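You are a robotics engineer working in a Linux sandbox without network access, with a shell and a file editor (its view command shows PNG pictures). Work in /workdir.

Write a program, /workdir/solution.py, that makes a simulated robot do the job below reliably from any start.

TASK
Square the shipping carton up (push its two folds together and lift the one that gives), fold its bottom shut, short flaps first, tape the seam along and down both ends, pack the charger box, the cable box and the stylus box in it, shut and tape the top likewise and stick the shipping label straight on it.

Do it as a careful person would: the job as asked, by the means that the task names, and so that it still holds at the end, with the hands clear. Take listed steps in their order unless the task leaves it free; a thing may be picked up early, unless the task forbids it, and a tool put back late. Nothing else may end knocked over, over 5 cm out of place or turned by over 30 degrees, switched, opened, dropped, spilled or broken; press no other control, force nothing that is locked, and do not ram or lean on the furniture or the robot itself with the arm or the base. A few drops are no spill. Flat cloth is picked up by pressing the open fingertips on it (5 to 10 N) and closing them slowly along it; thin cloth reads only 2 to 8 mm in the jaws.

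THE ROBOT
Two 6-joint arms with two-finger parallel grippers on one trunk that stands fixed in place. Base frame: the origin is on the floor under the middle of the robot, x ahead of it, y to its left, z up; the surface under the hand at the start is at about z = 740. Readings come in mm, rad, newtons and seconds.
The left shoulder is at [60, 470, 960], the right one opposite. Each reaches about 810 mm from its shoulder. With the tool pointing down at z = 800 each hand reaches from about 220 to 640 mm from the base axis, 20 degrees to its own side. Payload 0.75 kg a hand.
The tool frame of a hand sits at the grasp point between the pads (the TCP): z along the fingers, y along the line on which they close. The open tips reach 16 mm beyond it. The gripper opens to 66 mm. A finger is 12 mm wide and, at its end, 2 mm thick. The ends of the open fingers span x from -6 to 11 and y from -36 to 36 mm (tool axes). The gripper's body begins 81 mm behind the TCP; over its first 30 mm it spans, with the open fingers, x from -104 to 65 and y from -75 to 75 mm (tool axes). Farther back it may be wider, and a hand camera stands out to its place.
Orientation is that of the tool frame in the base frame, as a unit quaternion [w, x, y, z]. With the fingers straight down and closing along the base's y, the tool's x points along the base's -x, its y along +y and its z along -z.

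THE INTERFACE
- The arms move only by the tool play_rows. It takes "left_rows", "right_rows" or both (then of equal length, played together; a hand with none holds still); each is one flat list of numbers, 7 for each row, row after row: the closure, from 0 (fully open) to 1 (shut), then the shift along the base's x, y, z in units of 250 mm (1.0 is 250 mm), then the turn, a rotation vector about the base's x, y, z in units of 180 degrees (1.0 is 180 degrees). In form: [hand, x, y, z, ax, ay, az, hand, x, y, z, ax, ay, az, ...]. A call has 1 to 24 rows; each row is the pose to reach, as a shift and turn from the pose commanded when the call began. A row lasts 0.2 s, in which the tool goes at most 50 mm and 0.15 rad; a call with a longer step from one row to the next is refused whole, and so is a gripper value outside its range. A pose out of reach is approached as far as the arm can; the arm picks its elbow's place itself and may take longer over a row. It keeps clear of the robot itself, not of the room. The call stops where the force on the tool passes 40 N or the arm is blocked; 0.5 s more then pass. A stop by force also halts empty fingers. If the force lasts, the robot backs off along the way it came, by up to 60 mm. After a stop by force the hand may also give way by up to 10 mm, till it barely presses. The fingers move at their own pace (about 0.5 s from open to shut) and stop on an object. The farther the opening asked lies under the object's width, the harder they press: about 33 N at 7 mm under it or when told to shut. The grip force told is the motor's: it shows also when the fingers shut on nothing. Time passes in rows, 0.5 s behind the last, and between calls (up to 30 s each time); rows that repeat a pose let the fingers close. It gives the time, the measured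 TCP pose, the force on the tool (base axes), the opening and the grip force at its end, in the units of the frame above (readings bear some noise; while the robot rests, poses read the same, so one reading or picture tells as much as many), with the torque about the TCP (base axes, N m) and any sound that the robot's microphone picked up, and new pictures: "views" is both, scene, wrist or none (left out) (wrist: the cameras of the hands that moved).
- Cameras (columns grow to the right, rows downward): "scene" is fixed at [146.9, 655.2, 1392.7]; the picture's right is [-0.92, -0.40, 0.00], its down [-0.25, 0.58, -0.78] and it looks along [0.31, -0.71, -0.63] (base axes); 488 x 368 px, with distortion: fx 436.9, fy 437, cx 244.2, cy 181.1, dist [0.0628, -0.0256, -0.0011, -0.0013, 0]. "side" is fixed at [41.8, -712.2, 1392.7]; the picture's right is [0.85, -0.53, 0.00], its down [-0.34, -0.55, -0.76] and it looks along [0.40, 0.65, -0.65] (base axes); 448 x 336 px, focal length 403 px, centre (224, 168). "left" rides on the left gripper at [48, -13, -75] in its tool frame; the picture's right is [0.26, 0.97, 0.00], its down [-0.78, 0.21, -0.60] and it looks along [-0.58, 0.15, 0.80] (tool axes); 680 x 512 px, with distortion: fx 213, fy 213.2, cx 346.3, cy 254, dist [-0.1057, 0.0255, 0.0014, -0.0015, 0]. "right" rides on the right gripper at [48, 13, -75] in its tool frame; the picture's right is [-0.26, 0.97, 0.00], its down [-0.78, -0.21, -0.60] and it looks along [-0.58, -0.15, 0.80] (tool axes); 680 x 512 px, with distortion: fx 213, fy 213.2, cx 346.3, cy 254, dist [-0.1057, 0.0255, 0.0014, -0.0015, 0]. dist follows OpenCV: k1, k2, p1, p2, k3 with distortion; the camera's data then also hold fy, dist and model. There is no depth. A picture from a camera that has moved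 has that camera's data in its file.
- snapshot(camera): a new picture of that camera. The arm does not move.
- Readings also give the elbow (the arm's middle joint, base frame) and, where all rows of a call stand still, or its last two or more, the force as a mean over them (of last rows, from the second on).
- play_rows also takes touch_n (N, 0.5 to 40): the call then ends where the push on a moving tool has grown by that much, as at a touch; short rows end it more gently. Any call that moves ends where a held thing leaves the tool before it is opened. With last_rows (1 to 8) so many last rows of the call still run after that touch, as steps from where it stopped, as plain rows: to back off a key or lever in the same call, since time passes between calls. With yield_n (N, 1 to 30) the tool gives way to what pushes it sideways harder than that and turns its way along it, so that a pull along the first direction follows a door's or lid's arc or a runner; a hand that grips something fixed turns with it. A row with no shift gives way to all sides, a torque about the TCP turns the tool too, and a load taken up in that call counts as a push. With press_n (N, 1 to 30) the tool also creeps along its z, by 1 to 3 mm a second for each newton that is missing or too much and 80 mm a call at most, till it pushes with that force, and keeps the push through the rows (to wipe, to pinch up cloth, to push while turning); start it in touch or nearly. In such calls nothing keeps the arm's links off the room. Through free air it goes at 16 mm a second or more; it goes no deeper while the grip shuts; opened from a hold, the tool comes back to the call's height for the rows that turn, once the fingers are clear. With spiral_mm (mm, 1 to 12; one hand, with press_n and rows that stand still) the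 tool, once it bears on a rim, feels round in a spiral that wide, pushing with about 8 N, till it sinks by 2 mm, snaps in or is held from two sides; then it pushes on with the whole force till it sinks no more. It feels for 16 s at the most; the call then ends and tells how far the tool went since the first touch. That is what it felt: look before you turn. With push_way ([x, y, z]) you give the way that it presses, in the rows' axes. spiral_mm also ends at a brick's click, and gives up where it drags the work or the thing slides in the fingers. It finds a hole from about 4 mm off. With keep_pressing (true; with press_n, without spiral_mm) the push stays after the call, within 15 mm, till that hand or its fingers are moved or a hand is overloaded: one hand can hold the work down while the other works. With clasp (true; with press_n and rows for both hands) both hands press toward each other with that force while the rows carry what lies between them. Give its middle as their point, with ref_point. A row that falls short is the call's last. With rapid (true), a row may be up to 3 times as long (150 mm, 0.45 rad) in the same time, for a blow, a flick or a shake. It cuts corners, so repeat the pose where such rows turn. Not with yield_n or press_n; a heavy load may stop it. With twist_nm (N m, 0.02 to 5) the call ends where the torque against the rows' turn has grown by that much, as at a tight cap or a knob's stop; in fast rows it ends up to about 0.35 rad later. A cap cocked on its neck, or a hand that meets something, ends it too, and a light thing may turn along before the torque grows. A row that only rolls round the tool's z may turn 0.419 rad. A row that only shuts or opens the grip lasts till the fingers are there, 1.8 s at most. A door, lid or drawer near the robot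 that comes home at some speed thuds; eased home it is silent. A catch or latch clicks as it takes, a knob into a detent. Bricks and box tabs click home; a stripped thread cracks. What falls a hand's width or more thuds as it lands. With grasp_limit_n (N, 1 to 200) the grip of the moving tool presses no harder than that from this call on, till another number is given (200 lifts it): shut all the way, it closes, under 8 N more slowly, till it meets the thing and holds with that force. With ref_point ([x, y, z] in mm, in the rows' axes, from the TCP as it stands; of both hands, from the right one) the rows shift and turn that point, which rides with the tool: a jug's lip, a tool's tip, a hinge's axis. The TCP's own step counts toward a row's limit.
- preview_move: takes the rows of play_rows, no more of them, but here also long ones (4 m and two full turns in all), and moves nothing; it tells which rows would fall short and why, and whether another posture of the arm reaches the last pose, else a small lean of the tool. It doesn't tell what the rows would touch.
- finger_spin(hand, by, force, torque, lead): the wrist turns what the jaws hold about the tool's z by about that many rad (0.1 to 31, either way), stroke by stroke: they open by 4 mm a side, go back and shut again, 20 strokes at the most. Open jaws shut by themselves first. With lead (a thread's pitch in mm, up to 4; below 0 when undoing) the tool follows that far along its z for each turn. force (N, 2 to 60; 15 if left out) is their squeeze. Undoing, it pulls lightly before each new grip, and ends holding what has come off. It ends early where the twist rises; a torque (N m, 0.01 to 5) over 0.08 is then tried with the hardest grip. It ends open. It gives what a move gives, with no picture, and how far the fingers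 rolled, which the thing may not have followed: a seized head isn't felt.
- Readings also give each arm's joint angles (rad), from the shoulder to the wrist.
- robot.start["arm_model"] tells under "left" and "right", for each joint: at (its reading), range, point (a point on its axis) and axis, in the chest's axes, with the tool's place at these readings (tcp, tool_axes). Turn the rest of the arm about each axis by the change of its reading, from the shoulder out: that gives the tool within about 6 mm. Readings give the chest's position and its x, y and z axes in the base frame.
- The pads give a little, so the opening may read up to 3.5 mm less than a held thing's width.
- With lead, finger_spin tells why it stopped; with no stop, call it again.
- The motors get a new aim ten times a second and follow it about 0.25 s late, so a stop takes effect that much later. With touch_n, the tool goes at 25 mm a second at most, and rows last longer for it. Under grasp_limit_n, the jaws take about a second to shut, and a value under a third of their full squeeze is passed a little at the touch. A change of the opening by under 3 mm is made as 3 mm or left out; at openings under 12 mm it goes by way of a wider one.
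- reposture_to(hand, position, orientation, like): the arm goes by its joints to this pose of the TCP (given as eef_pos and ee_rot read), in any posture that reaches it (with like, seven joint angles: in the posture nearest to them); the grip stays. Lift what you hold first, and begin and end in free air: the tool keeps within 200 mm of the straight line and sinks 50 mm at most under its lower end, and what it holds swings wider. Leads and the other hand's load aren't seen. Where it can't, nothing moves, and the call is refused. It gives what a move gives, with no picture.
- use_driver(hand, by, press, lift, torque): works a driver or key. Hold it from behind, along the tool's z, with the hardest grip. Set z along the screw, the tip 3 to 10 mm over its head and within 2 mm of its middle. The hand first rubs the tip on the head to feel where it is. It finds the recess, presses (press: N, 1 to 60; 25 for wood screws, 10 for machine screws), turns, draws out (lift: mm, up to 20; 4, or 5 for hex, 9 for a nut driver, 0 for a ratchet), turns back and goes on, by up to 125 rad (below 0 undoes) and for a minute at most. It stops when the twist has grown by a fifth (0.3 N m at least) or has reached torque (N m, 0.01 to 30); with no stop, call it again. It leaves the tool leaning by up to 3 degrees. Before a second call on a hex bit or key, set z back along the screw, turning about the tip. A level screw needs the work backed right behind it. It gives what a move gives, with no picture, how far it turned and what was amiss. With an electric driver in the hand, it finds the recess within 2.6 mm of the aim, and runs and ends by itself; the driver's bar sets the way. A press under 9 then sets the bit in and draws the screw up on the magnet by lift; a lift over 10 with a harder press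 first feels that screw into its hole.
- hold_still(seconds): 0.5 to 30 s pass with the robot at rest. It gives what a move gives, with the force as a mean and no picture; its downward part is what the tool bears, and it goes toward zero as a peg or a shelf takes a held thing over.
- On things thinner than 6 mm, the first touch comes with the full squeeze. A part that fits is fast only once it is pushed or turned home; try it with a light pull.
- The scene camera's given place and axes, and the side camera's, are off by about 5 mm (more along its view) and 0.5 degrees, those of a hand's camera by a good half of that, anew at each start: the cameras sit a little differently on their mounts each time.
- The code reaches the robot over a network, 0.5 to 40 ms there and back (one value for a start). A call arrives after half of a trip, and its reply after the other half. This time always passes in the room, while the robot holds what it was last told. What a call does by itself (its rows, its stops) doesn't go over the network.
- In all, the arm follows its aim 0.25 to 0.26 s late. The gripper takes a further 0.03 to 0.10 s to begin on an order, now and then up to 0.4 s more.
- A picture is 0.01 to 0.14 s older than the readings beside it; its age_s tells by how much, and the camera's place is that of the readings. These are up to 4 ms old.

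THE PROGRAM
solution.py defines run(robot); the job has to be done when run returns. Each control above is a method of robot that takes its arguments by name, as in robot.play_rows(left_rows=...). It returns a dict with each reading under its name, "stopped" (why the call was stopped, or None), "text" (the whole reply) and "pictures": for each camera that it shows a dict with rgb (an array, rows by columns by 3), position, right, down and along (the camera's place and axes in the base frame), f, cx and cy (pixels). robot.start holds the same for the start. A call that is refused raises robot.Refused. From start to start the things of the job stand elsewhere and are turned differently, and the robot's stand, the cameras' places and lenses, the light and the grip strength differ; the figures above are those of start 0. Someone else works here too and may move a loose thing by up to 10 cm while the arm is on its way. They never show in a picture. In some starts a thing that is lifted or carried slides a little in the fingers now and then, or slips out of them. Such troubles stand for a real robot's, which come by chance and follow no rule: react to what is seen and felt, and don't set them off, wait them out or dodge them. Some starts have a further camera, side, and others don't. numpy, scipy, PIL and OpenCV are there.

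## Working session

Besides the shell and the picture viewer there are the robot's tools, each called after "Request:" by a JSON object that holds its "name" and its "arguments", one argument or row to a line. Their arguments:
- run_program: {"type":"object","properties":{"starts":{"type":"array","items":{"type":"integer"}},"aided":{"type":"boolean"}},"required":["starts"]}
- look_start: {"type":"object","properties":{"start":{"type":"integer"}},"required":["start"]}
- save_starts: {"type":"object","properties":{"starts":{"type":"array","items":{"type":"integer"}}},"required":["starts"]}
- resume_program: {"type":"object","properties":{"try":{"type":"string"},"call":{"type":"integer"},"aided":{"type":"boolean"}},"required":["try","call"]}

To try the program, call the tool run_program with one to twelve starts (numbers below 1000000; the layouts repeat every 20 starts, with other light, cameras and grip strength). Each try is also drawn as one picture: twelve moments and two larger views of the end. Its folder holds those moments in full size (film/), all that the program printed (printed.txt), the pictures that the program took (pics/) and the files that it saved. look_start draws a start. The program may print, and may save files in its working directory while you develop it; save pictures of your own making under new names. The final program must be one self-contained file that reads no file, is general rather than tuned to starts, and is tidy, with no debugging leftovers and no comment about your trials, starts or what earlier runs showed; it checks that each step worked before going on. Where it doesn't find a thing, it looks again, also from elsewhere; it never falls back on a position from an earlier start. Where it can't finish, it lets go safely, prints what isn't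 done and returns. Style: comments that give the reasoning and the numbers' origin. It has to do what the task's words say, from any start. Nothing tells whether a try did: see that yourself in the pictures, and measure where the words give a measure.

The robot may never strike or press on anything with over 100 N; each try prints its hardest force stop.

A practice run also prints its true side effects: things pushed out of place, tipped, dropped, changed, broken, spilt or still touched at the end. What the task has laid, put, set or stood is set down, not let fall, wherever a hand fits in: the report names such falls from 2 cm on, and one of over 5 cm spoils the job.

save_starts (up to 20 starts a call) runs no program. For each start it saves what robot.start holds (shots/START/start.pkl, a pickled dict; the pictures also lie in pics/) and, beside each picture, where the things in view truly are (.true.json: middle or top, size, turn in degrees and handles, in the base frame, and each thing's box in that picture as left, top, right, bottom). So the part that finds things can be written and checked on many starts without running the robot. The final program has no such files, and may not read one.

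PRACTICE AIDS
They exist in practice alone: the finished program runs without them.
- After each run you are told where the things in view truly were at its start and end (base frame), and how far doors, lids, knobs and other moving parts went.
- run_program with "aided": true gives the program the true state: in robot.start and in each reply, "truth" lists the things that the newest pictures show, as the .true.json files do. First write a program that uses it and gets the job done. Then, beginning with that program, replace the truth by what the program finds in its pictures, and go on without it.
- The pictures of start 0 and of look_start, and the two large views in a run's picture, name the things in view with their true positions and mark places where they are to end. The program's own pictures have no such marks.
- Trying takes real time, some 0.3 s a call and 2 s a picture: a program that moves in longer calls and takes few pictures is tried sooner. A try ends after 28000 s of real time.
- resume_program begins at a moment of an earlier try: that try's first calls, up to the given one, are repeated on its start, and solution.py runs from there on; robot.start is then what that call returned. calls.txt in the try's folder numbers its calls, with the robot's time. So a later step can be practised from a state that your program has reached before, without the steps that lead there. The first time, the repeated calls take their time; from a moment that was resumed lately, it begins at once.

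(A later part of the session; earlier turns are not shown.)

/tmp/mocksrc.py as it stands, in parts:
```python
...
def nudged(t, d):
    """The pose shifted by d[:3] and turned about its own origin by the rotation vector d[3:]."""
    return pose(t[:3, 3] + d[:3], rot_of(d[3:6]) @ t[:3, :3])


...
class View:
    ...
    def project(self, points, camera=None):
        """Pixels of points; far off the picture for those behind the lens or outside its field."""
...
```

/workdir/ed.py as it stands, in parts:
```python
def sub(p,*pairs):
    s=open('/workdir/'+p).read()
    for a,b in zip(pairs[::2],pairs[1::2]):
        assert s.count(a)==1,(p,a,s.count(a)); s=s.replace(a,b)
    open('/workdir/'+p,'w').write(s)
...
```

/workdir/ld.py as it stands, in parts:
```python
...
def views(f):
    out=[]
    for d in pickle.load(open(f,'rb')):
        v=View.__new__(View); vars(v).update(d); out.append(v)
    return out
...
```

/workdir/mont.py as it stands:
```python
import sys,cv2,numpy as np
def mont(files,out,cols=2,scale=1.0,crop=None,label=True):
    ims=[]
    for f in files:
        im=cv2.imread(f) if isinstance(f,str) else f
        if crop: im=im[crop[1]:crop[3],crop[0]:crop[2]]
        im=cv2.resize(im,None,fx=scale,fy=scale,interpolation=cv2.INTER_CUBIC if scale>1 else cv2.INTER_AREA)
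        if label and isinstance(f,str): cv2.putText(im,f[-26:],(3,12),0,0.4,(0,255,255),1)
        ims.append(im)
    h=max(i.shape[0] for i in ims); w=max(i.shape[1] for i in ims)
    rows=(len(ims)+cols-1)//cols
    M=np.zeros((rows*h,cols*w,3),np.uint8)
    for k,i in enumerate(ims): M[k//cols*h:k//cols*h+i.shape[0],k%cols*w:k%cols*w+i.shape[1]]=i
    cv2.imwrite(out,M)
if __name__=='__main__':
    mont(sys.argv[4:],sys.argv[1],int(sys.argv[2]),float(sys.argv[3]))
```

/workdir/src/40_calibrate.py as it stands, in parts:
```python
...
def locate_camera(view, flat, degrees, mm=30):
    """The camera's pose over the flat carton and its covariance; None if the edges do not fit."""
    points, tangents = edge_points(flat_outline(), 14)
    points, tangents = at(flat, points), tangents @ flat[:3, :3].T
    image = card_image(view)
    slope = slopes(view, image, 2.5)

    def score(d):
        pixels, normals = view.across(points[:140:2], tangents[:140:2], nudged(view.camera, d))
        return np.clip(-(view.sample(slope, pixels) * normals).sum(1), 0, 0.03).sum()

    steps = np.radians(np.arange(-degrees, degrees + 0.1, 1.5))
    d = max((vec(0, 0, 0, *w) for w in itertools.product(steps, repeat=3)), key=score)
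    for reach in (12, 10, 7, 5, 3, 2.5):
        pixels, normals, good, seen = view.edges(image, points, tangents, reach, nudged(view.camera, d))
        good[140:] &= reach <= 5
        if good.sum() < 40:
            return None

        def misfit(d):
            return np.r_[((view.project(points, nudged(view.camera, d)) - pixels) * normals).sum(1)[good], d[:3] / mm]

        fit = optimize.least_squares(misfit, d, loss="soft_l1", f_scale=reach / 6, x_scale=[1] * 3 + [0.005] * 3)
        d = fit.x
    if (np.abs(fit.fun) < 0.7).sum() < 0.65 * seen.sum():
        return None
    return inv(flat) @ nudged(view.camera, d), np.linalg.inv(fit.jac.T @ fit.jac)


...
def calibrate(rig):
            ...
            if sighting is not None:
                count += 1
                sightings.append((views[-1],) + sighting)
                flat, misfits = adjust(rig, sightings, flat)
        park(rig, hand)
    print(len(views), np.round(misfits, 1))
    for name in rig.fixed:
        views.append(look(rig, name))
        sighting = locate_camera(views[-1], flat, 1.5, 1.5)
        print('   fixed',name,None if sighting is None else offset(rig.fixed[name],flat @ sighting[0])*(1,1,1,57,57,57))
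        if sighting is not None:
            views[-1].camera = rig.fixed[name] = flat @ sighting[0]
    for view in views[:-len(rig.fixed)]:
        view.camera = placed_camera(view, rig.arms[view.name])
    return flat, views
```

```bash
cd /workdir && cat src/80_tape.py src/85_label.py src/60_boxes.py
```

```text
# ----------------------------------------------------------------- the taping
# The gun's frame, as it lies: origin in the middle of its outline, x toward the roller, z up.

ROLLER, HANDLE = vec(142, -50, 0), vec(-73, -17.5, 0)
GUN_BALLS = np.array([(38, 10, 0, 60), (143, -47, -12, 14), (143, -47, 12, 14), (100, -20, 0, 30),
                      (-140, -17, 0, 20), (-110, -17, 0, 20), (-80, -17, 0, 20)], float)
TOP, END = RIM[FAR] + BOARD / 2, LONG / 2 + BOARD
# The gun can turn about the line between the fingertips. The arm reaches the whole track with the gun
# upright and the fingers leaning 40 to 60 degrees from it.
LEAN = 50


def raised(gun, elevation, lean):
    """The tool at the handle of a gun that is raised about its roller's end."""
    grip = at(turn(EY, elevation, (150, 0, -29)), HANDLE)
    return gun @ tipped(grip, 0, 90 - lean, 0, CONTACT)


def lean_of(hold):
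    return np.degrees(np.arctan2(hold[0, 0], hold[2, 0]))


def leaning(lean):
    """The gun in the tool's frame."""
    return inv(raised(np.eye(4), 90, lean)) @ turn(EY, 90, (150, 0, -29))


def set_hold(job, hold):
    job.hold = hold
    job.rig.arms["right"].load = np.c_[at(hold, GUN_BALLS[:, :3]), GUN_BALLS[:, 3]]


def take_gun(job):
    """Grip the handle from above and lift it; the gun turns in the fingers till it hangs."""
    rig = job.rig
    rig.grip({"right": 50}, grasp_limit_n=FIRM)
    for _ in range(4):
        planned = job.gun
        rig.approach("right", [[moved(raised(planned, 0, 0), z * EZ) for z in (90, 0)]], ("gun", "table"), -5)
        sight_gun(job)
        if gap(planned, job.gun)[0] < 20:
            # The second look comes at the last moment, with the fingertips just over the handle.
            planned = job.gun
            rig.move({"right": moved(raised(planned, 0, 0), 28 * EZ)})
            rig.settle("right")
            sight_gun(job)
            if gap(planned, job.gun)[0] < 8:
                break
    else:
        raise Failed("the tape gun does not lie still")
    job.gun_place = job.gun if job.gun_place is None else job.gun_place
    grip = raised(job.gun, 0, 0)
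    rig.move({"right": grip}, 60)
    rig.settle("right")
    rig.grip({"right": 0})
    rig.move({"right": [moved(grip, 100 * EZ), grip @ shift(0, 0, -280) @ turn(EY, -15)]})
    del rig.things["gun"]
    hang(job)


def hang(job):
    """Tilt the hand and ease the grip by stages, so that the gun sinks toward plumb without swinging through.
    At 10 N it stops some 10 degrees short; at 7 N it would slide."""
    rig, wanted = job.rig, LEAN - 8 * job.carton.turned
    tilt = wanted + 7
    for _ in range(6):
        rig.move({"right": tipped((job.site[0, 3] - 10, -520, TABLE + 310), 0, 90 - tilt, 0, CONTACT)})
        for limit in (22, 15, 10.5, FIRM):
            rig.grip({"right": 0}, rest=2, grasp_limit_n=limit)
        set_hold(job, leaning(tilt - 10))
        sight_hold(job)
        lack = wanted - lean_of(job.hold)
        if abs(lack) < 10:
            return
        tilt = np.clip(tilt + 0.7 * lack, 20, 80)
    raise Failed("the tape gun does not hang right")


def return_gun(job):
    rig = job.rig
    steps = [(70, 60), (60, 54), (45, 42), (30, 28), (15, 12), (5, 3), (0, 0)]
    run = [moved(raised(job.gun_place, *steps[0]), 50 * EZ)] + [raised(job.gun_place, *step) for step in steps]
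    rig.move({"right": [tipped((job.site[0, 3] + 10, -500, TABLE + 330), 0, 90 - LEAN, 0, CONTACT), run[0]]})
    rig.settle("right")
    rig.move({"right": run[1:]}, 70)
    rig.grip({"right": 50})
    rig.arms["right"].load = NO_LOAD
    job.put_gun(job.gun_place)
    rig.move({"right": moved(run[-1], 90 * EZ)})
    sight_gun(job)


def track(job, y, z, tilt, twist=0):
    """The tool pose that has the roller's axle over the seam at y, z above the top; the tape trails to the left.
    At tilt 0 the gun is upright; more leans its handle to the right. A twist of the hand about the handle
    presses the roller to the right."""
    return (job.carton.frame @ shift(0, y, TOP + z) @ turn(EX, tilt) @ pose(rot=np.column_stack([-EZ, EY, EX]))
            @ pose(-ROLLER) @ turn(EZ, -twist, HANDLE) @ inv(job.hold))


def roller_at(job):
    return at(inv(job.carton.frame) @ job.rig.arms["right"].tool @ job.hold, ROLLER) - TOP * EZ


def heard(job, sound):
    return sound in (job.rig.reply.get("heard") or "")


def roll(job, steps, speed=45):
    """Go through (y, z, tilt) steps; True if tape was heard coming off the roll."""
    job.rig.move({"right": [track(job, *step) for step in steps]}, speed)
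    watch_gun(job, steps[-1])
    return heard(job, "rip")


def steer(job, y, z, tilt):
    """Bring the roller, free of the carton, to a place: the gun has play in the fingers and the tape pulls.
    Gives what has to be added to the command."""
    extra = np.zeros(3)
    for _ in range(4):
        job.rig.move({"right": moved(track(job, y, z, tilt), job.carton.frame[:3, :3] @ extra)}, 80)
        sight_hold(job)
        watch_gun(job, ('steer', y, z, tilt))
        lack = vec(0, y, z) - roller_at(job)
        if np.abs(lack).max() < 4:
            break
        extra += job.carton.frame[:3, :3].T @ (job.rig.arms["right"].goal[:3, 3] - job.rig.arms["right"].tool[:3, 3]) - extra
    return extra


def hold_flaps(job):
    """The left hand's open fingertips press both long flaps shut, near the left end."""
    rig = job.rig
    runs = [[job.carton.frame @ tipped((0, 70, TOP + z), -90, dip, roll_) for z in (75, 0)]
            for dip in (40, 45) for roll_ in (0, 180)]
    rig.grip({"left": 66})
    shut = runs[rig.approach("left", runs, ("carton", "flaps"))][1]
    # The wrist is soft: 22 mm of overlap make about 10 N.
    rig.move({"left": moved(shut, -22 * EZ)}, 60)
    job.carton.flaps[UPPER_FLAPS, [NEAR, FAR]] = 90
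    job.set_carton(job.carton)


def along_top(job, start, tilt):
    """The tape's drag keeps the roller some 30 mm behind the hand, so the last stretch goes by sight."""
    roll(job, np.linspace((start, -4, tilt), (-END + 4, -4, 10), 4)[1:])
    sight_hold(job)
    roll(job, [(-END - 2, -4, 10)])


def down_right_end(job):
    roll(job, [(-END - 10, 18, 15), *np.linspace((-END - 24, 14, 25), (-END - 26, 4, 78), 7)], 80)
    _, dy, dz = steer(job, -END - 21, -4, 78)
    roll(job, [(-END + 2 + dy, -4 + dz, 78)])
    roll(job, [(-END + 2 + dy, -50 + dz, 78)])
    # The tape parts when the gun is tipped and drawn away.
    for away in (130, 170, 210):
        roll(job, [(-END - away, -45, 40)], 70)
        if heard(job, "snap"):
            break
    roll(job, [(-END - 110, 60, 20)], 100)


def up_left_end(job):
    """The upright gun is pressed on the wall by twisting the hand, till the tape is heard to take. Measuring the gun
    anew at each step takes up its play, which would turn the roller off the seam."""
    roll(job, [(0, 60, 0), (END + 40, 35, 0)], 120)
    _, dy, dz = steer(job, END + 32, -48, 0)
    pin_down(job, (-58, 75, TOP), (-20, -30))
    for twist in range(3, 18, 2):
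        stuck = roll(job, [(END + 8 + dy, -48 + dz, 0, twist)])
        sight_hold(job)
        if stuck:
            break
    for z in (-48, -30, -12):
        twist += 1 if roll(job, [(END + 8 + dy, z + dz, 0, twist + 2)], 30) or z == -48 else 3
        sight_hold(job)
    roll(job, [(END + 8 + dy, -2 + dz, 0, twist), (END + 8 + dy, 6 + dz, 0, 3), (END + 6 + dy, 18 + dz, 0, 2)], 30)
    sight_hold(job)
    roll(job, [(END - 10 + dy, 18 + dz, 0, 2), (END - 10 + dy, -4, 0, 2)])
    sight_carton(job, ())


def tack(job):
    """A first strip from the middle to the right end holds the flaps, which frees the left hand."""
    for _ in range(4):
        views = sight_carton(job, ["left"])
        if job.carton.taped or sum(-100 < s < -10 for s in tape_gaps(job, views)) < 3:
            job.carton.taped, job.carton.flaps[UPPER_FLAPS] = True, 90
            return job.set_carton(job.carton)
        hold_flaps(job)
        roll(job, [(-END - 60, 90, 25), (0, 45, 25)], 120)
        steer(job, 0, 30, 25)
        roll(job, [(0, -4, 25)])
        along_top(job, 0, 25)
        down_right_end(job)
        let_go(job)
    raise Failed("the tape does not hold the flaps")


def tape(job):
    """Tack the flaps, then run a strip from end wall to end wall, till the pictures show no gap in it."""
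    for _ in range(3):
        park(job.rig, "left")
        take_gun(job)
        tack(job)
        park(job.rig, "left")
        up_left_end(job)
        along_top(job, END - 40, 0)
        lift_off(job)
        hold_flaps(job)
        down_right_end(job)
        let_go(job)
        return_gun(job)
        gaps = tape_gaps(job, sight_carton(job)); print('   gaps', gaps)
        if not len(gaps) and np.all(np.array(gap(job.gun, job.gun_place)) < (30, 0.3)):
            return
    raise Failed("the tape has gaps")


# ------------------------------------------------------------------ the label
# Its frame: origin in its middle, x along its length from the end that overhangs the feeder.

LABEL = (114.0, 76.0)
PINCH = 15 - LABEL[0] / 2


LABEL_PLACE = -34           # on the near flap, as the leaflet shows it, and 5 mm inside the carton's edge


def label_runs(job, heading, dip, roll_):
    """The left hand's ways: in at the overhanging end and off the feeder; and down on the near flap. Hanging, the
    label's far end is 75 mm ahead of the fingers and 60 mm below; lying, it is 99 mm ahead."""
    hand = tipped((0, 0, 0), heading, dip, roll_, (2, 0, 14))
    back = unit(hand[:3, 2] * (1, 1, 0))
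    taking = [job.label @ pose(p) @ hand for p in (PINCH * EX - 35 * back, PINCH * EX, (PINCH - 25, 0, 35), (PINCH - 25, 0, 130))]
    laying = [job.carton.frame @ shift(LABEL_PLACE, y, TOP + z) @ turn(EZ, -90) @ turn(EY, steeper + 20 - dip) @ hand
              for y, z, steeper in ((20, 100, 0), (20, 75, 0), (22, 55, 0), (30, 40, 0), (38, 25, 2), (42, 14, 6))]
    return taking, laying + [moved(laying[-1], job.carton.frame[:3, :3] @ d) for d in ((0, 58, 0), (0, 78, 56))]


def label_way(job):
    """The pinch (heading, dip, roll) that suits both ends, and the joint angles at which each of them begins.
    The flatter the fingers, the less they bend the label; near the robot's platform they have to be steep."""
    best = (-np.inf, None)
    for way in itertools.product((0, -15, 15, -30), (20, 30, 42, 54), (90, -90)):
        rated = [job.rig.rate("left", run, ("label", "carton", "flaps"), enough=6) for run in label_runs(job, *way)]
        if min(room for _, _, room in rated) > 0:
            (merit, take, _), (merit_, lay, _) = rated
            best = max(best, (merit + merit_ - 0.5 * way[1] - 0.1 * abs(way[0]) - np.abs(take - lay).sum(), (way, take, lay)),
                       key=lambda b: b[0])
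    if best[1] is None:
        raise Failed("the left hand does not get at the label")
    return best[1]


def stick_label(job):
    """Pinch the overhanging end, draw the label off, and lay it along the near flap, the drooping end first."""
    rig, left = job.rig, job.rig.arms["left"]
    park(rig, "right")
    sight_label(job)
    rig.grip({"left": 20}, grasp_limit_n=FIRM)
    way, take, lay = label_way(job); print('   label way', way)
    rig.travel("left", take)
    rig.settle("left")
    sight_label(job, False)
    taking, laying = label_runs(job, *way)
    rig.move({"left": taking[:2]}, 40)
    rig.settle("left")
    rig.grip({"left": 0})
    rig.move({"left": taking[2:]}, 60)
    del rig.things["label"]
    left.load = np.c_[at(inv(taking[1]) @ job.label, [(PINCH + 45, 0, -30)]), 55]
    rig.travel("left", lay)
    left.load = NO_LOAD
    sight_held_label(job)
    rig.move({"left": laying[1]}, 40)
    rig.settle("left")
    for k in range(2, 6):
        rig.move({"left": laying[k]}, 40); watch_label(job, k)
    # The glue holds on to the lower finger, so the right hand pins the label while that is drawn out.
    presses = [[job.carton.frame @ tipped((LABEL_PLACE, y, TOP + z), 90, dip, roll_) for y in (-35, -45, -15, 15, 45) for z in (30, 0, 30)]
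               for dip in (60, 70) for roll_ in (0, 180)]
    rig.grip({"right": 44})
    press = presses[rig.approach("right", [press[:3] for press in presses], ("carton", "flaps"))]
    press = [moved(tool, -8 * EZ * (k % 3 == 1)) for k, tool in enumerate(press)]
    rig.move({"right": press[1]}, 50); watch_label(job, 'pinned')
    rig.grip({"left": 8})
    rig.move({"left": laying[6:]}, 30); watch_label(job, 'off')
    park(rig, "left")
    rig.move({"right": press[2:]}, 60); watch_label(job, 'pressed')
    sight_carton(job)


# ------------------------------------------------------------------ the boxes

CONTACT = (2, 0, 12)        # the fingers toe in, so they hold at this point of the tool frame
GENTLE, FIRM = 12, 200      # grip limits in N: for the light boxes, and none


def grasp_on(box, tilt, side):
    """The tool in the box's frame: from above across its width, the tips 13 mm down its sides."""
    return shift(0, 0, box.size[2] / 2 - 9) @ turn(EY, tilt) @ aim((0, 0, 0), -EZ, side * EY) @ pose(-vec(*CONTACT))


def holds_at(job, hand, box, frames, height=70, askew=((0, 0),)):
    """For each grasp how well the hand can take the box, or leave it, at one of these frames: {(tilt, side):
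    (merit, joint angles above it, the frame, the opening)}. Jaws that close askew turn the box their way."""
    rig, found = job.rig, {}
    for tilt, side, frame, (yaw, lean) in itertools.product((0, 10, -10, 20, -20, 30, -30, 45, -45), (1, -1), frames, askew):
        frame, opening = frame @ turn(EZ, yaw) @ turn(EX, lean), min(box.size[1] + 16 + abs(yaw), 66)
        tool = frame @ grasp_on(box, tilt, side)
        merit, q, room = rig.rate(hand, [moved(tool, height * EZ), tool], (box.name, "arm"), opening - 9 * (height > 70), 9)
        merit -= 0.05 * abs(tilt) + 0.5 * abs(yaw)
        if room > -3 and merit > found.get((tilt, side), (-np.inf,))[0]:
            found[tilt, side] = merit, q, frame, opening
    return found


def pickups(job, hand, box):
    return holds_at(job, hand, box, [box.frame]) or holds_at(
        job, hand, box, [box.frame], askew=((0, 12), (0, -12), (25, 0), (-25, 0), (25, 8), (-25, 8), (25, -8), (-25, -8)))


def free_spots(job, box, keep_out, near):
    """Places on the table with room for the box and the fingers, those nearest to a point first."""
    blocks = job.rig.blocks((box.name, "table")) + keep_out
    length, width, height = box.size
    balls = np.outer(np.linspace(width - length, length - width, 5) / 2, EX)
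    spots = [flat_pose(x, y, yaw, TABLE + height / 2) for x in range(220, 600, 20) for y in range(-160, 440, 20)
             for yaw in (0, 45, 90, 135)]
    for spot in sorted(spots, key=lambda s: np.linalg.norm(s[:2, 3] - near)):
        centres = at(spot, balls)
        if (min(centres[:, 0].min() - job.front, job.left_edge - centres[:, 1].max()) > width / 2 + 10
                and clearance(np.c_[centres, np.full(5, width / 2 + 18)], blocks) > 0):
            yield spot


def carry(job, hand, box, starts, ends):
    """Take the box and set it down, by the best grasp that both ends allow; False if there is none.
    If the box has moved or gets lost, it is looked for anew."""
    rig, arm = job.rig, job.rig.arms[hand]
    if not starts.keys() & ends.keys():
        return False
    way = max(starts.keys() & ends.keys(), key=lambda k: starts[k][0] + ends[k][0] - 2 * np.abs(starts[k][1] - ends[k][1]).sum())
    (_, above, seen, opening), (_, over, end, _), grasp, planned = starts[way], ends[way], grasp_on(box, *way), box.frame
    print('   carry',hand,box.name,way,round(yaw_of(inv(planned)@seen)),'merits %.0f %.0f'%(starts[way][0],ends[way][0]),end[:2,3].round())
    park(rig, HANDS[hand == "left"])
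    rig.grip({hand: 66}, grasp_limit_n=FIRM)
    rig.travel(hand, above)
    # The second look comes at the last moment, with the fingertips just over the box.
    for height in (27, 0):
        if not sight_box(job, hand, box) or np.any(np.array(gap(planned, box.frame)) > (15, 0.2)):
            return lost(job, hand, box)
        arm.opening = opening
        rig.move({hand: moved(box.frame @ inv(planned) @ seen @ grasp, height * EZ)}, 60, rest=3)
        if height:
            rig.settle(hand)
    rig.grip({hand: 0}, grasp_limit_n=GENTLE)
    del rig.things[box.name]
    arm.load = np.c_[at(inv(grasp) @ inv(box.frame), box.balls()[:, :3]), box.balls()[:, 3]]
    taken = arm.goal
    try:
        rig.move({hand: moved(taken, 70 * EZ)})
        rig.travel(hand, over)
        rig.move({hand: moved(end @ grasp, 25 * EZ)})
        rig.settle(hand)
    except Failed:
        if arm.width > 12:
            rig.travel(hand, above)
            end, over = taken @ inv(grasp), above
    if arm.width < 12:
        job.put(box, box.frame)
        return lost(job, hand, box)
    rig.line({hand: end @ grasp}, 50)
    rig.grip({hand: box.size[1] + 7}, grasp_limit_n=FIRM)
    arm.load = NO_LOAD
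    job.put(box, flat_pose(*end[:2, 3], yaw_of(end), end[2, 3]))
    rig.move({hand: arm.true(over)})
    if job.carton and np.all(np.abs(at(inv(job.carton.frame), end[:3, 3])) < (WIDE / 2, LONG / 2, TOP)):
        find_box(job, box)
    return True


def lost(job, hand, box):
    arm = job.rig.arms[hand]
    arm.load = NO_LOAD
    job.rig.grip({hand: 66}, grasp_limit_n=FIRM)
    job.rig.move({hand: moved(arm.goal, max(TABLE + 85 - arm.goal[2, 3], 0) * EZ)})
    find_box(job, box)
    return True


def put_aside(job, hand, box, keep_out, near, suits):
    """Carry the box to a free spot near a point that suits what comes next; False if that cannot be done."""
    starts = pickups(job, hand, box)
    spots = itertools.islice(free_spots(job, box, keep_out, near), 250 if starts else 0)
    return any(carry(job, hand, box, starts, holds_at(job, hand, box, [spot, spot @ turn(EZ, 180)])) for spot in spots if suits(spot))


def clear_away(job, keep_out):
    """Move the boxes that lie in the zones of the work to the left part of the table; the right hand brings to the
    middle those that the left one does not reach. Later the carton would bar the way to them."""
    for _ in range(12):
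        in_way = [box for box in job.boxes.values() if clearance(box.balls(), keep_out) < 0 or not pickups(job, "left", box)]
        in_way.sort(key=lambda box: -box.frame[1, 3])
        if not (any(put_aside(job, "left", box, keep_out, vec(job.front + 120, 260), lambda spot: True) for box in in_way)
                or any(put_aside(job, "right", box, [], vec(job.front + 80, 0), lambda spot: holds_at(job, "left", box, [spot]))
                       for box in in_way if not pickups(job, "left", box))):
            return


def packed_frames(job, box):
    """Where a box is let go. The stylus and cable boxes lie side by side and the charger box across both, which
    leaves the short flaps room to swing. Off the middle the hand leans, to keep its body between the flaps."""
    floor = job.carton.frame @ shift(0, 0, -RIM[LEFT] + 4 + box.size[2] / 2)
    if box.name == "charger box":
        return [floor @ shift(0, 0, job.boxes["cable box"].size[2]) @ turn(EZ, yaw) for yaw in (0, 180)]
    side = -1 if box.name == "stylus box" else 1
    return [floor @ shift(26 * side, 0, box.size[1] / 2 * np.sin(np.radians(lean)))
            @ turn(EY, -side * lean) @ turn(EZ, yaw) for lean in (8, 13) for yaw in (90, -90)]


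def pack(job):
    """Only the right hand reaches into the carton; the left one brings it the boxes that lie too far."""
    for box in job.boxes.values():
        for _ in range(8):
            if box.packed:
                break
            sight_carton(job, ["right"])
            inside = holds_at(job, "right", box, packed_frames(job, box), 200)
            if not (carry(job, "right", box, pickups(job, "right", box), inside) or any(
                    put_aside(job, hand, box, [], vec(job.front + 80, 0),
                              lambda spot: holds_at(job, "right", box, [spot]).keys() & inside.keys()) for hand in HANDS)):
                raise Failed("no hand can bring the %s" % box.name)
        else:
            raise Failed("the %s is not packed" % box.name)
    sight_carton(job)
```

```bash
cd /workdir && cat src/50_see.py; cat exp/h.py exp/go.py exp/chk.py; cat oo
```

```text
# ---------------------------------------------------------- finding the things

CELL = 3.0                                  # mm to a pixel of the plan views
# Mixtures of the tones that show the things' edges.
WHITER, BLUER, REDDER, CARD = (0.7, 0.5, 0), (0, 1, 0), (0, 0, -1.5), (1, 0.5, 1.67)
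WHOLE_TABLE = (100, 960, -900, 620)


def plan_view(views, colour, height, region):
    """How much each place at this height has the colour, from -1 to 1, by all views; 0 where none sees it."""
    x, y = np.meshgrid(np.arange(*region[:2], CELL), np.arange(*region[2:], CELL))
    points = np.dstack([x, y, np.full(x.shape, TABLE + height)])
    total, weights = 0, 1e-5
    for view in views:
        pixels, sight = view.project(points), view.camera[:3, 3] - points
        # Near and steep views count most.
        weight = view.sees(pixels, points) * np.maximum(sight[..., 2], 0) / (sight ** 2).sum(2)
        total, weights = total + weight * (2 * view.like(colour, pixels) - 1), weights + weight
    return np.float32(total / weights)


def oblong(length, width, x0=0, y0=0):
    """A shape tells how far each point lies outside it."""
    return lambda x, y: np.maximum(np.abs(x - x0) - length / 2, np.abs(y - y0) - width / 2)


def match(views, colour, height, region, shape, size, yaws, ground=None):
    """The poses at which a shape of this colour, with a rim of another colour or of the ground's, fits best."""
    plan = plan_view(views, colour, height, region)
    rest = plan_view(views, ground, height, region) if ground else -plan
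    x, y = np.meshgrid(*[CELL * np.arange(-(size // CELL), size // CELL + 1)] * 2)
    scores = []
    for yaw in np.radians(yaws):
        out = shape(np.cos(yaw) * x + np.sin(yaw) * y, np.cos(yaw) * y - np.sin(yaw) * x)
        scores.append(sum(cv2.filter2D(image, -1, np.float32(part / part.sum() / 2), borderType=cv2.BORDER_CONSTANT)
                          for image, part in ((plan, out < 0), (rest, (out > 0) & (out < 15)))))
    best, which = np.max(scores, 0), np.argmax(scores, 0)
    peaks = np.argwhere((best == ndimage.maximum_filter(best, 25)) & (best > max(best.max() - 0.25, 0.1)))
    return [flat_pose(region[0] + CELL * i, region[2] + CELL * j, yaws[which[j, i]], TABLE + height)
            for j, i in sorted(peaks, key=lambda p: -best[tuple(p)])[:3]]


def surest(fits):
    """Of (thing, share) pairs the one with the greatest share."""
    return max(fits, key=lambda fit: fit[1], default=(None, 0))


def fit_edges(views, images, outline, start, spread, reaches, signed=True, noise=0.7):
    """Fit a model's numbers to the edges in the views. outline(numbers, view) gives points and tangents, and spread
    how far off each number may be. Gives the numbers, and the share of the visible edges that they explain."""
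    numbers = start = np.asarray(start, float)
    steps = np.diag(np.asarray(spread, float))
    for reach in reaches:
        slopes_, misfits, scales, count = [np.zeros((0, len(start)))], [np.zeros(0)], [np.zeros(0)], 0
        for view, image in zip(views, images):
            points, tangents, shown = outline(numbers, view)
            if not shown.any():
                continue
            points, tangents = points[shown], tangents[shown]
            # Reach and misfit are in mm at the thing, since the cameras' own errors are.
            size = np.median(np.linalg.norm(points - view.camera[:3, 3], axis=1)) / view.focal[0]
            pixels, normals, good, seen = view.edges(image, points, tangents, max(reach / size, 2), signed=signed)
            here, weight = view.project(points), size / (noise + 0.5 * size)
            there = np.array([view.project(outline(numbers + 0.01 * step, view)[0][shown]) for step in steps])
            slopes_.append(weight * ((there - here) * normals).sum(2).T[good] / 0.01)
            misfits.append(weight * ((pixels - here) * normals).sum(1)[good])
            scales.append(np.full(good.sum(), max(0.4 * reach * weight / size, 1)))
            count += seen.sum()
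        slope, misfit, prior = np.vstack(slopes_), np.concatenate(misfits), (start - numbers) / spread
        d = np.zeros(len(start))
        for _ in range(8):
            weighted = slope.T / (1 + ((misfit - slope @ d) / np.concatenate(scales)) ** 2)
            d = np.linalg.solve(weighted @ slope + 4 * np.eye(len(d)), weighted @ misfit + 4 * prior)
        numbers = numbers + d * spread
    return numbers, (np.abs(misfit - slope @ d) < 1.5).sum() / (count + 5)


def fit_lying(views, tone, frame, edges, reaches=(8, 5, 3)):
    """Fit the place and turn of a thing on the table. edges(eye) gives its outline as seen from there, in its frame."""
    outlines = {view: edge_points(edges(at(inv(frame), view.camera[:3, 3])), 8) for view in views}

    def placed(d):
        return frame @ flat_pose(*d, 0)

    def outline(d, view):
        points, tangents = outlines[view]
        return at(placed(d), points), tangents @ placed(d)[:3, :3].T, np.ones(len(points), bool)

    d, share = fit_edges(views, [view.tones @ np.float32(tone) for view in views], outline, (0, 0, 0), (8, 8, 6), reaches)
    return placed(d), share


def loop(corners):
    return list(zip(corners, np.roll(corners, -1, 0)))


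def silhouette(size, eye):
    """The edges round a box at the origin as seen from the eye, the box to their left."""
    edges = set()
    for k, s in itertools.product(range(3), (-1, 1)):
        if s * eye[k] > size[k] / 2:
            face = [tuple(np.roll((s, u, s * v), k)) for u, v in ((1, 1), (-1, 1), (-1, -1), (1, -1))]
            edges |= set(zip(face, face[1:] + face[:1]))
    return [np.multiply(edge, size) / 2 for edge in sorted(edges) if edge[::-1] not in edges]


def around(frame, reach):
    return frame[0, 3] - reach, frame[0, 3] + reach, frame[1, 3] - reach, frame[1, 3] + reach


def shade(job, views, *ignore):
    for view in views:
        view.shade(job.rig.blocks(("table", "unknown") + ignore))


def find_table(job, views):
    """The table's front and left edges: up to them the wood outweighs all else."""
    x0, _, y0, _ = WHOLE_TABLE
    wood = plan_view(views, "brown", 0, WHOLE_TABLE) - 0.1

    def cells(start, a, b):
        return slice(int((a - start) / CELL), int((b - start) / CELL))

    job.front = 450 - CELL * np.argmax(np.cumsum(wood[cells(y0, -600, 200), cells(x0, x0, 450)].mean(0)[::-1]))
    job.left_edge = CELL * np.argmax(np.cumsum(wood[cells(y0, 0, 620), cells(x0, job.front, job.front + 450)].mean(1)))


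def spot_leaflet(job, views):
    """Its white face rises from the wood along a 420 mm line, and leans back by 20 degrees."""
    face = [(0, -210, 0), (96, -210, 265), (96, 210, 265), (0, 210, 0)]
    feet = match(views, "white", 0, (job.front + 250, 960, -700, 300),
                 lambda x, y: oblong(24, 420, 12)(x, y) + 99 * (x > 24), 240, range(-40, 41, 2))
    for foot in feet[:1]:
        job.put_leaflet(fit_lying(views, WHITER, foot, lambda eye: loop(face), (15, 8, 4))[0] @ shift(96, 0, 0) @ turn(EZ, 90))
    return bool(feet)


def label_edges(eye):
    return loop([(u * LABEL[0] / 2, v * LABEL[1] / 2, 0) for u, v in ((1, 1), (-1, 1), (-1, -1), (1, -1))])


def spot_label(job, views, region):
    """A white oblong on the feeder, which is 75 mm high, dark, and lies under all of it but one end."""
    shade(job, views, "label", "feeder")
    label, share = surest(fit_lying(views, WHITER, frame, label_edges)
                          for frame in match(views, "white", 75, region, oblong(*LABEL), 90, range(-90, 90, 4)))
    print('   label share %.2f' % share)
    if share < 0.35:
        return False
    dark = plan_view(views, "black", 75, around(label, 120))
    ends = [at(label, [(s * 70, y, 0) for y in range(-45, 46, 10)])[:, :2] - label[:2, 3] for s in (1, -1)]
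    ahead, back = (dark[tuple(((end + 120) / CELL).astype(int).T[::-1])].mean() for end in ends)
    job.put_label(label @ turn(EZ, 180 * (back > ahead)))
    return True


def spot_gun(job, views, region):
    """The lying gun, by its red parts: the handle and the hub."""
    middle = vec(-90.5, -17.5, 0)
    hub = loop([(38 + 37 * np.cos(a), 10 + 37 * np.sin(a), 26) for a in np.radians(range(0, 360, 20))])

    def shape(x, y):
        return np.minimum(oblong(125, 23, *middle[:2])(x, y), np.hypot(x - 38, y - 10) - 37)

    def edges(eye):
        return [edge + middle for edge in silhouette((125, 21, 28), eye - middle)] + hub

    shade(job, views, "gun")
    gun, share = surest(fit_lying(views, REDDER, moved(frame, -19 * EZ), edges)
                        for frame in match(views, "red", 48, region, shape, 170, range(0, 360, 4)))
    print('   gun share %.2f' % share)
    if share > 0.35:
        job.put_gun(gun)
    return share > 0.35


BOX_COLOURS = {"stylus box": "black", "cable box": "blue", "charger box": "white"}


def spot_box(job, views, region, box, sizes):
    """The box on the table in this region, lying in one of the ways that the sizes tell."""
    def fits(size):
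        for frame in match(views, BOX_COLOURS[box.name], size[2], region, oblong(*size[:2]), size[0] / 2 + 24,
                           range(0, 180, 4), "brown"):
            frame, share = fit_lying(views, BLUER, moved(frame, -size[2] / 2 * EZ), lambda eye: silhouette(size, eye))
            yield (frame, size), share

    shade(job, views, box.name)
    found, share = surest(fit for size in sizes for fit in fits(size))
    print('   %s share %.2f' % (box.name, share))
    if share < 0.25:
        return False
    frame, box.size = found
    job.put(box, frame if box.frame is None or frame[:3, 0] @ box.frame[:3, 0] > 0 else frame @ turn(EZ, 180))
    return True

import pickle,sys,json,time
np.set_printoptions(precision=1,suppress=True,linewidth=200)
class Rec:
    def __init__(s,robot): s.robot=robot; s.start=robot.start; s.log=[]; s.n=0; s.truth={}; s.upd(robot.start); s.Refused=robot.Refused
    def upd(s,r):
        for t in r.get('truth') or []:
            o=s.truth.get(t['name'])
            if o and RIG and t['name'] in('shipping carton','red tape gun','shipping label','label feeder','leaflet',*BOXES) and np.linalg.norm(np.subtract(t['centre'],o['centre']))>15 and abs(t['centre'][2]-o['centre'][2])<3 and 'right_eef_pos' in r and min(r['left_opening'],r['right_opening'])>-1 and min(np.linalg.norm(np.subtract(r[h+'_eef_pos'],t['centre'])) for h in HANDS)>(0 if t['name']!='shipping carton' else 0) and t['foot_top_z'][0]<745+75*('label' in t['name']): print('  #%d SLID'%s.n,t['name'],o['centre'],o['yaw'],'->',t['centre'],t['yaw'],'since',o['n'])
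            s.truth[t['name']]=dict(t,n=s.n)
    def __getattr__(s,k):
        def f(**a):
            r=getattr(s.robot,k)(**a); s.n+=1; s.upd(r); d=dict(r); d.pop('pictures',None); d['n']=s.n; d['call']=k
            if RIG: d['err']={h:RIG[0].arms[h].error.copy() for h in HANDS}
            s.log.append(d)
            if r.get('stopped'): print('  #%d STOP'%s.n,r['stopped'])
            for l in r['text'].split('\n'):
                if ('reach' in l or not l.startswith(('t:','heard','left','right','chest','truth','stopped','stops so far'))) and l.strip() and k!='snapshot': print('  #%d'%s.n,l[:200])
            return r
        return f
RIG=[]
def DOWN(*p): return aim(p,-EZ,EY)
def st(tag=''):
    g=RIG[0]; T=g.robot.truth; o='#%d %s'%(g.robot.n,tag)
    for h in HANDS:
        a=g.arms[h]; e=offset(a.goal,a.tool); o+=f" {h[0]}{a.tool[:3,3].round().astype(int)} e{e[:3].round().astype(int)} F{a.force.round().astype(int)} w{a.width:.0f}"
    c=T.get('shipping carton'); P='shipping carton '
    w=lambda n: '%d'%T[P+n]['now']+('' if T[P+n]['n']==g.robot.n else '?') if P+n in T else '-'
    if c: o+=f" C {np.array(c['centre']).astype(int)} y{c['yaw']:.0f} t{c['tilt']}{'' if c['n']==g.robot.n else '?'} wall {w('left wall')},{w('right wall')}"+''.join(' '+e[0]+':'+','.join(w(s+' '+e+' flap') for s in('left','right','front','back')) for e in('bottom','top'))
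    print(o)
def snap(*cams):
    for c in cams or ('scene',): RIG[0].robot.snapshot(camera=c)
def save(**k):
    g=RIG[0]; pickle.dump(dict(k,arms={h:dict(vars(g.arms[h])) for h in HANDS},things=g.things,fixed=g.fixed,n=g.robot.n+BASE[0],truth=g.robot.truth),open('state_%d.pkl'%(g.robot.n+BASE[0]),'wb')); print('saved at',g.robot.n+BASE[0])
BASE=[0]
def run(robot):
    R=Rec(robot); R.start=dict(R.start,pictures=R.start.get('pictures') or {}); g=Rig(R); RIG.append(g); so=sys.stdout; sys.stdout=open('out.txt','w'); S={}
    if STATE:
        S=pickle.loads(STATE); g.things=S['things']; g.fixed=S.get('fixed',g.fixed); BASE[0]=S['n']
        for k,t in S['truth'].items(): R.truth.setdefault(k,dict(t,n=-1))
        for h in HANDS:
            vars(g.arms[h]).update(S['arms'][h])
            if 'trim' in S['arms'][h]: del g.arms[h].trim; g.arms[h].sent=g.arms[h].command(g.arms[h].q)
    try: main(g,S)
    except Exception:
        import traceback; traceback.print_exc(file=sys.stdout); print('EXC',file=so)
    finally: sys.stdout.close(); sys.stdout=so; pickle.dump(R.log,open('log.pkl','wb'))
def tpose(name):
    t=RIG[0].robot.truth[name]; return flat_pose(t['centre'][0],t['centre'][1],t['yaw'],t['centre'][2])
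def direction(heading,dip): return (turn(EZ,heading)@turn(EY,dip))[:3,0]
def sr(tag=''):
    g=RIG[0]; a=g.arms['right']; e=offset(a.goal,a.tool); print(f"#{g.robot.n} {tag} r{a.tool[:3,3].round().astype(int)} e{e[:3].round().astype(int)} {np.degrees(e[3:]).round()} F{a.force.round().astype(int)} w{a.width:.1f}")
def flat_now():
    return tpose('shipping carton')@turn(EZ,90)@shift(0,-75,-2)
NAMES={NEAR:'front',FAR:'back',LEFT:'left',RIGHT:'right'}
def true_carton(guess,flipped=False,back=1):
    "fit the carton to the truth of the newest reply"
    R=RIG[0].robot; T={k[16:]:t for k,t in R.truth.items() if k.startswith('shipping carton') and t['n']>R.n-back}
    names={NEAR:'back',FAR:'front',LEFT:'left',RIGHT:'right'} if flipped else NAMES; ends=('top','bottom') if flipped else('bottom','top')
    c=Carton(guess.frame,guess.skew); c.flaps=guess.flaps.copy(); pts=[]
    for k,n in names.items():
        w='' if n=='front' else n+' wall'
        if w in T:
            pts.append((k,None,T[w]['centre']))
            if w: c.skew=(90-T[w]['now'] if n=='back' else T[w]['now']-90)*(-1 if flipped else 1)
        for e in(0,1):
            f='%s %s flap'%(n,ends[e])
            if f in T: c.flaps[e,k]=T[f]['now']; pts.append((k,e,T[f]['centre']))
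    def res(d):
        c.frame=nudged(guess.frame,d)
        return np.concatenate([(c.wall(k) if e is None else c.flap(k,e)@shift(0,0,38))[:3,3]-p for k,e,p in pts]+[d[3:]*3])
    fit=optimize.least_squares(res,np.zeros(6)); r=res(fit.x); c.misfit=np.abs(r).max()
    return c
def cs(c,tag='',flipped=False,back=1):
    g=RIG[0]; c=true_carton(c,flipped,back); o='#%d %s'%(g.robot.n,tag)
    for h in HANDS:
        a=g.arms[h]; e=offset(a.goal,a.tool); o+=f" {h[0]} e{e[:3].round().astype(int)} F{a.force.round().astype(int)}"
    print(o,'C',c.frame[:3,3].round().astype(int),np.degrees(rotvec(c.frame)).round().astype(int),'skew %.0f'%c.skew,c.flaps.round().astype(int).tolist(),'mf%.0f'%c.misfit); return c
def true_gun():
    t=RIG[0].robot.truth['red tape gun']; c=np.array(t['centre'],float); h=np.array(t['handles'][0],float); d=unit(c-h)
    z=unit(np.cross(d,RIG[0].arms['right'].tool[:3,1])); x=turn(z,-10.6)[:3,:3]@d; R=np.column_stack([x,np.cross(z,x),z])
    return pose((c+h-R@(-93.5,-17.5,0))/2,R)
def ts(c,tag='',flipped=False):
    g=RIG[0]; heard=g.reply.get('heard'); c=true_carton(c,flipped); G=inv(c.frame)@true_gun(); a=g.arms['right']; e=offset(a.goal,a.tool)
    print('#%d'%g.robot.n,tag,'roller',(at(G,(142,-50,0))-(0,0,52.25)).round(),'phi %.0f lean %.0f'%(np.degrees(np.arctan2(G[1,0],-G[2,0])),np.degrees(np.arcsin(G[0,0]))),'play %.0f'%np.degrees(np.arcsin((inv(a.tool)@true_gun())[1,0])),'e',e[:3].round(),'C',c.frame[:2,3].round(),round(yaw_of(c.frame)),heard or '')
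    return c
def state_of(job):
    import copy; g=job.rig
    return copy.deepcopy(dict(job={a:b for a,b in vars(job).items() if a not in('rig','boxes','carton','doubts')},boxes={n:vars(b) for n,b in job.boxes.items()},carton=vars(job.carton) if job.carton else None,things=g.things,fixed=g.fixed,doubts=[vars(c) for c in job.doubts]))
def checkpoint(job,k): save(step=k,**state_of(job))
def restore(g,S):
    job=Job(g)
    if S:
        vars(job).update(S['job'])
        for n,b in S['boxes'].items(): vars(job.boxes[n]).update(b)
        if S['carton']: job.carton=Carton(None); vars(job.carton).update(S['carton'])
    return job
_back_off=back_off
def back_off(job):
    import traceback; e=sys.exc_info(); print('#%d TROUBLE'%job.rig.robot.n,repr(e[1]),' '.join('%s:%d'%(f.name,f.lineno) for f in traceback.extract_tb(e[2]))); st(); snap(); _back_off(job)
def main(g,S):
    job=restore(g,S)
    if S: snap()
    for k in range(S.get('step',0),LAST):
        t=time.process_time(); print('==',k,STEPS[k][0]); ok=work_at(job,*STEPS[k]); print('   cpu %.0f t %.0f'%(time.process_time()-t,g.reply['t']),end=' ')
        if not ok: print('GAVE UP at',STEPS[k][0]); print('GAVE UP at',STEPS[k][0],file=sys.__stdout__); break
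        checkpoint(job,k+1)
    snap()

# ---- harness: real perception, errors against the truth are logged only
SEEN=[]; _look=look
def look(rig,name):
    v=_look(rig,name); SEEN.append(v); return v
def record(job_,kind,views,**k):
    g=job_.rig; V=[]
    for v in views:
        d={a:b for a,b in vars(v).items() if a not in('rgb','log','free','tones','likeness','grain','coarse','depth')}; d['png']=cv2.imencode('.png',v.rgb.astype(np.uint8))[1]; d['fpng']=cv2.imencode('.png',v.free)[1]; V.append(d)
    with open('data.pkl','ab') as f: pickle.dump(dict(k,kind=kind,n=g.robot.n,views=V,truth=g.robot.truth),f)
def _err(F,G,per=360): d=inv(G)@F; return 'err %.0f %.0f %.1f'%(d[0,3],d[1,3],wrap(yaw_of(d),per))
def _report(job,name,a):
    T=job.rig.robot.truth
    if not T: return ''
    if name=='survey': return 'front %.0f left %.0f '%(job.front,job.left_edge)+' | '.join([_err(job.flat,flat_now()),_err(job.gun,tpose('red tape gun')@shift(0,2,0)),_err(job.label,tpose('shipping label')@turn(EZ,90))]+[_err(b.frame,tpose(b.name),180) for b in job.boxes.values()])
    if name in('sight_box','find_box'): return _err(a[-1].frame,tpose(a[-1].name),180)+' '+str(a[-1].size)
    if name=='sight_flat': return _err(job.flat,flat_now())
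    if name=='sight_gun': return _err(job.gun,tpose('red tape gun')@shift(0,2,0))
    if name=='sight_label': return _err(job.label,tpose('shipping label')@turn(EZ,90))
    if name=='sight_hold':
        G=true_gun(); F=job.rig.arms['right'].tool@job.hold; return 'lean %.1f (%.1f) handle %s roller err %s'%(lean_of(job.hold),lean_of(inv(job.rig.arms['right'].tool)@G),at(job.hold,HANDLE).round(),(at(inv(G)@F,ROLLER)-ROLLER).round())
    if name=='sight_carton':
        c=job.carton; t=true_carton(c,job.carton.turned,4); return '%s y%.0f err %s skew %.0f (%.0f) %s (%s)'%(c.frame[:3,3].round(),yaw_of(c.frame),(offset(t.frame,c.frame)*(1,1,1,57,57,57)).round().astype(int),c.skew,t.skew,c.flaps[0].round().astype(int),t.flaps[0].round().astype(int))
    return ''
def _wrap(name):
    f=globals()[name]
    def g(job,*a):
        SEEN.clear(); S=state_of(job)
        try: r=f(job,*a)
        finally:
            if RECORD or sys.exc_info()[0]: record(job,name,SEEN,args=[getattr(x,'name',x) for x in a],arms={h:dict(vars(job.rig.arms[h])) for h in HANDS},**S)
        try: print('#%d'%job.rig.robot.n,name,_report(job,name,a))
        except Exception as e: print('#%d'%job.rig.robot.n,name,'no report',repr(e))
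        return r
    globals()[name]=g
RECORD=True
for _n in('survey','sight_box','find_box','sight_flat','sight_gun','sight_label','sight_hold','sight_carton','sight_held_label'): _wrap(_n)
STEPS[0]=(STEPS[0][0],survey)
def watch_gun(job,tag):
    if job.rig.robot.truth: ts(job.carton,str(tuple(x if isinstance(x,str) else int(x) for x in tag)),job.carton.turned)
def watch_label(job,tag):
    g=job.rig
    if not g.robot.truth: return
    t=g.robot.truth['shipping label']; a=g.arms['left']; c=true_carton(job.carton,True)
    print('#%d'%g.robot.n,tag,'e',offset(a.goal,a.tool)[:3].round(),'label',(at(inv(c.frame),t['centre'])-(0,0,TOP)).round(),'yaw',t['yaw']-round(yaw_of(c.frame)),'tilt',t['tilt'],np.array(t['foot_top_z'])-845,c.frame[:2,3].round())
#!/bin/bash
# oo [RUN] : condensed log
cd /workdir; D=${1:-$(ls -d runs/* | tail -1)}; echo $D; grep -v "share\|approach\|'steer'\|sight_hold\|~~~\|\^\^\^" $D/out.txt | cut -c1-220
```

```bash
cd /workdir && cat ed.py ld.py | head -80 && python3 - <<'E'
from ed import *
sub('src/40_calibrate.py','''            return np.r_[((view.project(points, nudged(view.camera, d)) - pixels) * normals).sum(1)[good], d[:3] / mm]

        fit = optimize.least_squares(misfit, d, loss="soft_l1", f_scale=reach / 6, x_scale=[1] * 3 + [0.005] * 3)
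''','''            off = ((view.project(points, nudged(view.camera, d)) - pixels) * normals).sum(1)[good]
            # Stray edges count less than by their square; a shift of the camera by mm counts as one pixel.
            return np.r_[off / (1 + (3 * off / reach) ** 2) ** 0.25, d[:3] / mm]

        fit = optimize.least_squares(misfit, d, x_scale=[1] * 3 + [0.005] * 3)
''','(np.abs(fit.fun) < 0.7).sum()','(np.abs(fit.fun) < 0.65).sum()','locate_camera(views[-1], flat, 1.5, 1.5)','locate_camera(views[-1], flat, 1.5, 3)')
E
grep -h "fixed" runs/087_start*/out.txt
```

```text
def sub(p,*pairs):
    s=open('/workdir/'+p).read()
    for a,b in zip(pairs[::2],pairs[1::2]):
        assert s.count(a)==1,(p,a,s.count(a)); s=s.replace(a,b)
    open('/workdir/'+p,'w').write(s)
def cut(p,a,b,new):
    s=open('/workdir/'+p).read(); i=s.index(a); j=s.index(b,i) if b else len(s); open('/workdir/'+p,'w').write(s[:i]+new+s[j:])
import glob,pickle,json,os
for f in sorted(glob.glob("/workdir/src/*.py")): exec(compile(open(f).read(),f,"exec"))
from mont import mont
np.set_printoptions(precision=2,suppress=True,linewidth=200)
def last(k=1): return sorted(glob.glob('runs/*'))[-k]
def rpose(r,h):
    w,x,y,z=r[h+'_ee_rot']; return pose(r[h+'_eef_pos'],Rotation.from_quat([x,y,z,w]).as_matrix())
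def q6(r,h): return np.array(r[h+'_joint angles'])[[0,1,3,4,5,6]]
def things(s):
    T={}
    for f in glob.glob(f'shots/{s}/pics/*.true.json'):
        for t in json.load(open(f))['things']: T[t['name']]=t
    return T
def load(D): return pickle.load(open(D+'/log.pkl','rb'))
def plane(v,T,u0,u1,v0,v1,s=2,grid=20,gain=1.0):
    "picture of the plane z=0 of frame T; columns = T's x, rows = T's y"
    X,Y=np.meshgrid(np.arange(u0,u1,1/s),np.arange(v0,v1,1/s)); P=at(T,np.dstack([X,Y,0*X]))
    im=np.clip(v.sample(v.rgb,v.project(P))*gain,0,255).astype(np.uint8)[:,:,::-1].copy()
    if grid:
        for x in range(-1000,1000,grid):
            if u0<x<u1: im[::3,int((x-u0)*s)]=(0,255,255); cv2.putText(im,str(x),(int((x-u0)*s)+1,10),0,.33,(0,0,255),1)
            if v0<x<v1: im[int((x-v0)*s),::3]=(0,255,255); cv2.putText(im,str(x),(0,int((x-v0)*s)-1),0,.33,(0,0,255),1)
    return im
def views(f):
    out=[]
    for d in pickle.load(open(f,'rb')):
        v=View.__new__(View); vars(v).update(d); out.append(v)
    return out
def bgr(v): return np.clip(v.rgb,0,255).astype(np.uint8)[:,:,::-1].copy()
exec(open('/workdir/exp/h.py').read().replace('precision=1','precision=1'))
class _R: pass
def replay(D,n):
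    "Rig-like state at reply n of run D"
    L=load(D); R=_R(); R.truth={}; R.n=n
    for d in L[:n]:
        for t in d.get('truth') or []: R.truth[t['name']]=dict(t,n=d['n'])
        if 'left_eef_pos' in d: R.start=d
    g=Rig(R); RIG[:]=[g]
    for h in HANDS: g.arms[h].error=L[n-1]['err'][h]
    return g
exec(open('/workdir/exp/go.py').read())
def offline(f):
    S=pickle.load(open(f,'rb')); R=_R(); R.truth=S['truth']; R.n=0; R.start=pickle.load(open('/workdir/shots/0/start.pkl','rb'))
    g=Rig(R); RIG[:]=[g]; g.things=S['things']
    for h in HANDS: vars(g.arms[h]).update(S['arms'][h])
    return restore(g,S)
def records(D,kind=None):
    out=[]
    with open(D+'/data.pkl','rb') as f:
        while True:
            try: r=pickle.load(f)
            except EOFError: return out
            if kind is None or r['kind']==kind: out.append(r)
def rviews(r):
    out=[]
    for d in r['views']:
        v=View.__new__(View); vars(v).update(d); v.rgb=cv2.imdecode(d['png'],1).astype(np.float32); v.free=cv2.imdecode(d['fpng'],0); v.prepare(); out.append(v)
    return out
def rjob(r):
    R=_R(); R.truth=r['truth']; R.n=r['n']; R.start=pickle.load(open('/workdir/shots/0/start.pkl','rb'))
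    g=Rig(R); RIG[:]=[g]; g.things=dict(r['things']); g.fixed=r['fixed']
    for h in HANDS: vars(g.arms[h]).update(r['arms'][h])
    return restore(g,r)
def survey_dir(s): return sorted(glob.glob('/workdir/runs/07[789]_start%d'%s))[-1]
def drift(D):
    "calibrated frame <- true frame"
    r=next(iter(records(D,'survey'))); t=r['truth']['shipping carton']; F=flat_pose(*t['centre'][:2],t['yaw'])@turn(EZ,90)@shift(0,-74,0)
    return r['job']['flat']@inv(F)
def overlay(v,segs,img=None,size=300,colour=(0,255,0),pad=12,n=12):
    "crop round the segments, with dots on them"
    P=edge_points(segs,n)[0]; px=v.project(P); ok=px[:,0]>-500
    if ok.sum()<3: return np.zeros((size,size,3),np.uint8)
    px=px[ok]; H,W=v.rgb.shape[:2]; lo=np.maximum(px.min(0),0); hi=np.minimum(px.max(0),(W,H)); c=(lo+hi)/2; r=max((hi-lo).max()/2+pad,10); k=size/2/r
   fixed scene [-58.9  13.3   3.4  -1.   -2.1  -2.1]
   fixed side None
   fixed scene [ 1.7 18.8 -7.3 -0.6 -0.1  0.1]
   fixed side [ 1.5 -0.5  0.1  0.3 -1.  -0.4]
   fixed scene [ 0.1  9.4 -1.  -0.3  0.2 -0.7]
   fixed side [-1.5  3.1 -0.2 -0.   0.2 -0.4]
   fixed scene [ 1.2 11.7 -1.3 -0.5 -0.3  0.3]
   fixed side [ 0.4 -0.5 -0.6  0.1 -0.1  0.3]
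   fixed scene [ 7.9 -4.6 -7.3 -0.2  0.  -1.1]
   fixed side [-3.5 -0.2  0.2 -0.5  0.6 -0.7]
   fixed scene [ 3.7  1.4 -8.1  0.2 -0.1  0.7]
   fixed side [-0.5  2.2 -0.7  0.2  0.1  0.3]
   fixed scene [  9.2   7.3 -12.5  -0.2  -0.4   0.1]
   fixed side [ 0.  -1.3 -4.7  0.  -0.2  0.4]
   fixed scene [ 0.7  0.5  0.9  0.3 -0.2 -0.7]
   fixed side [ 0.3  0.3 -4.  -0.2 -0.1 -0.4]
```

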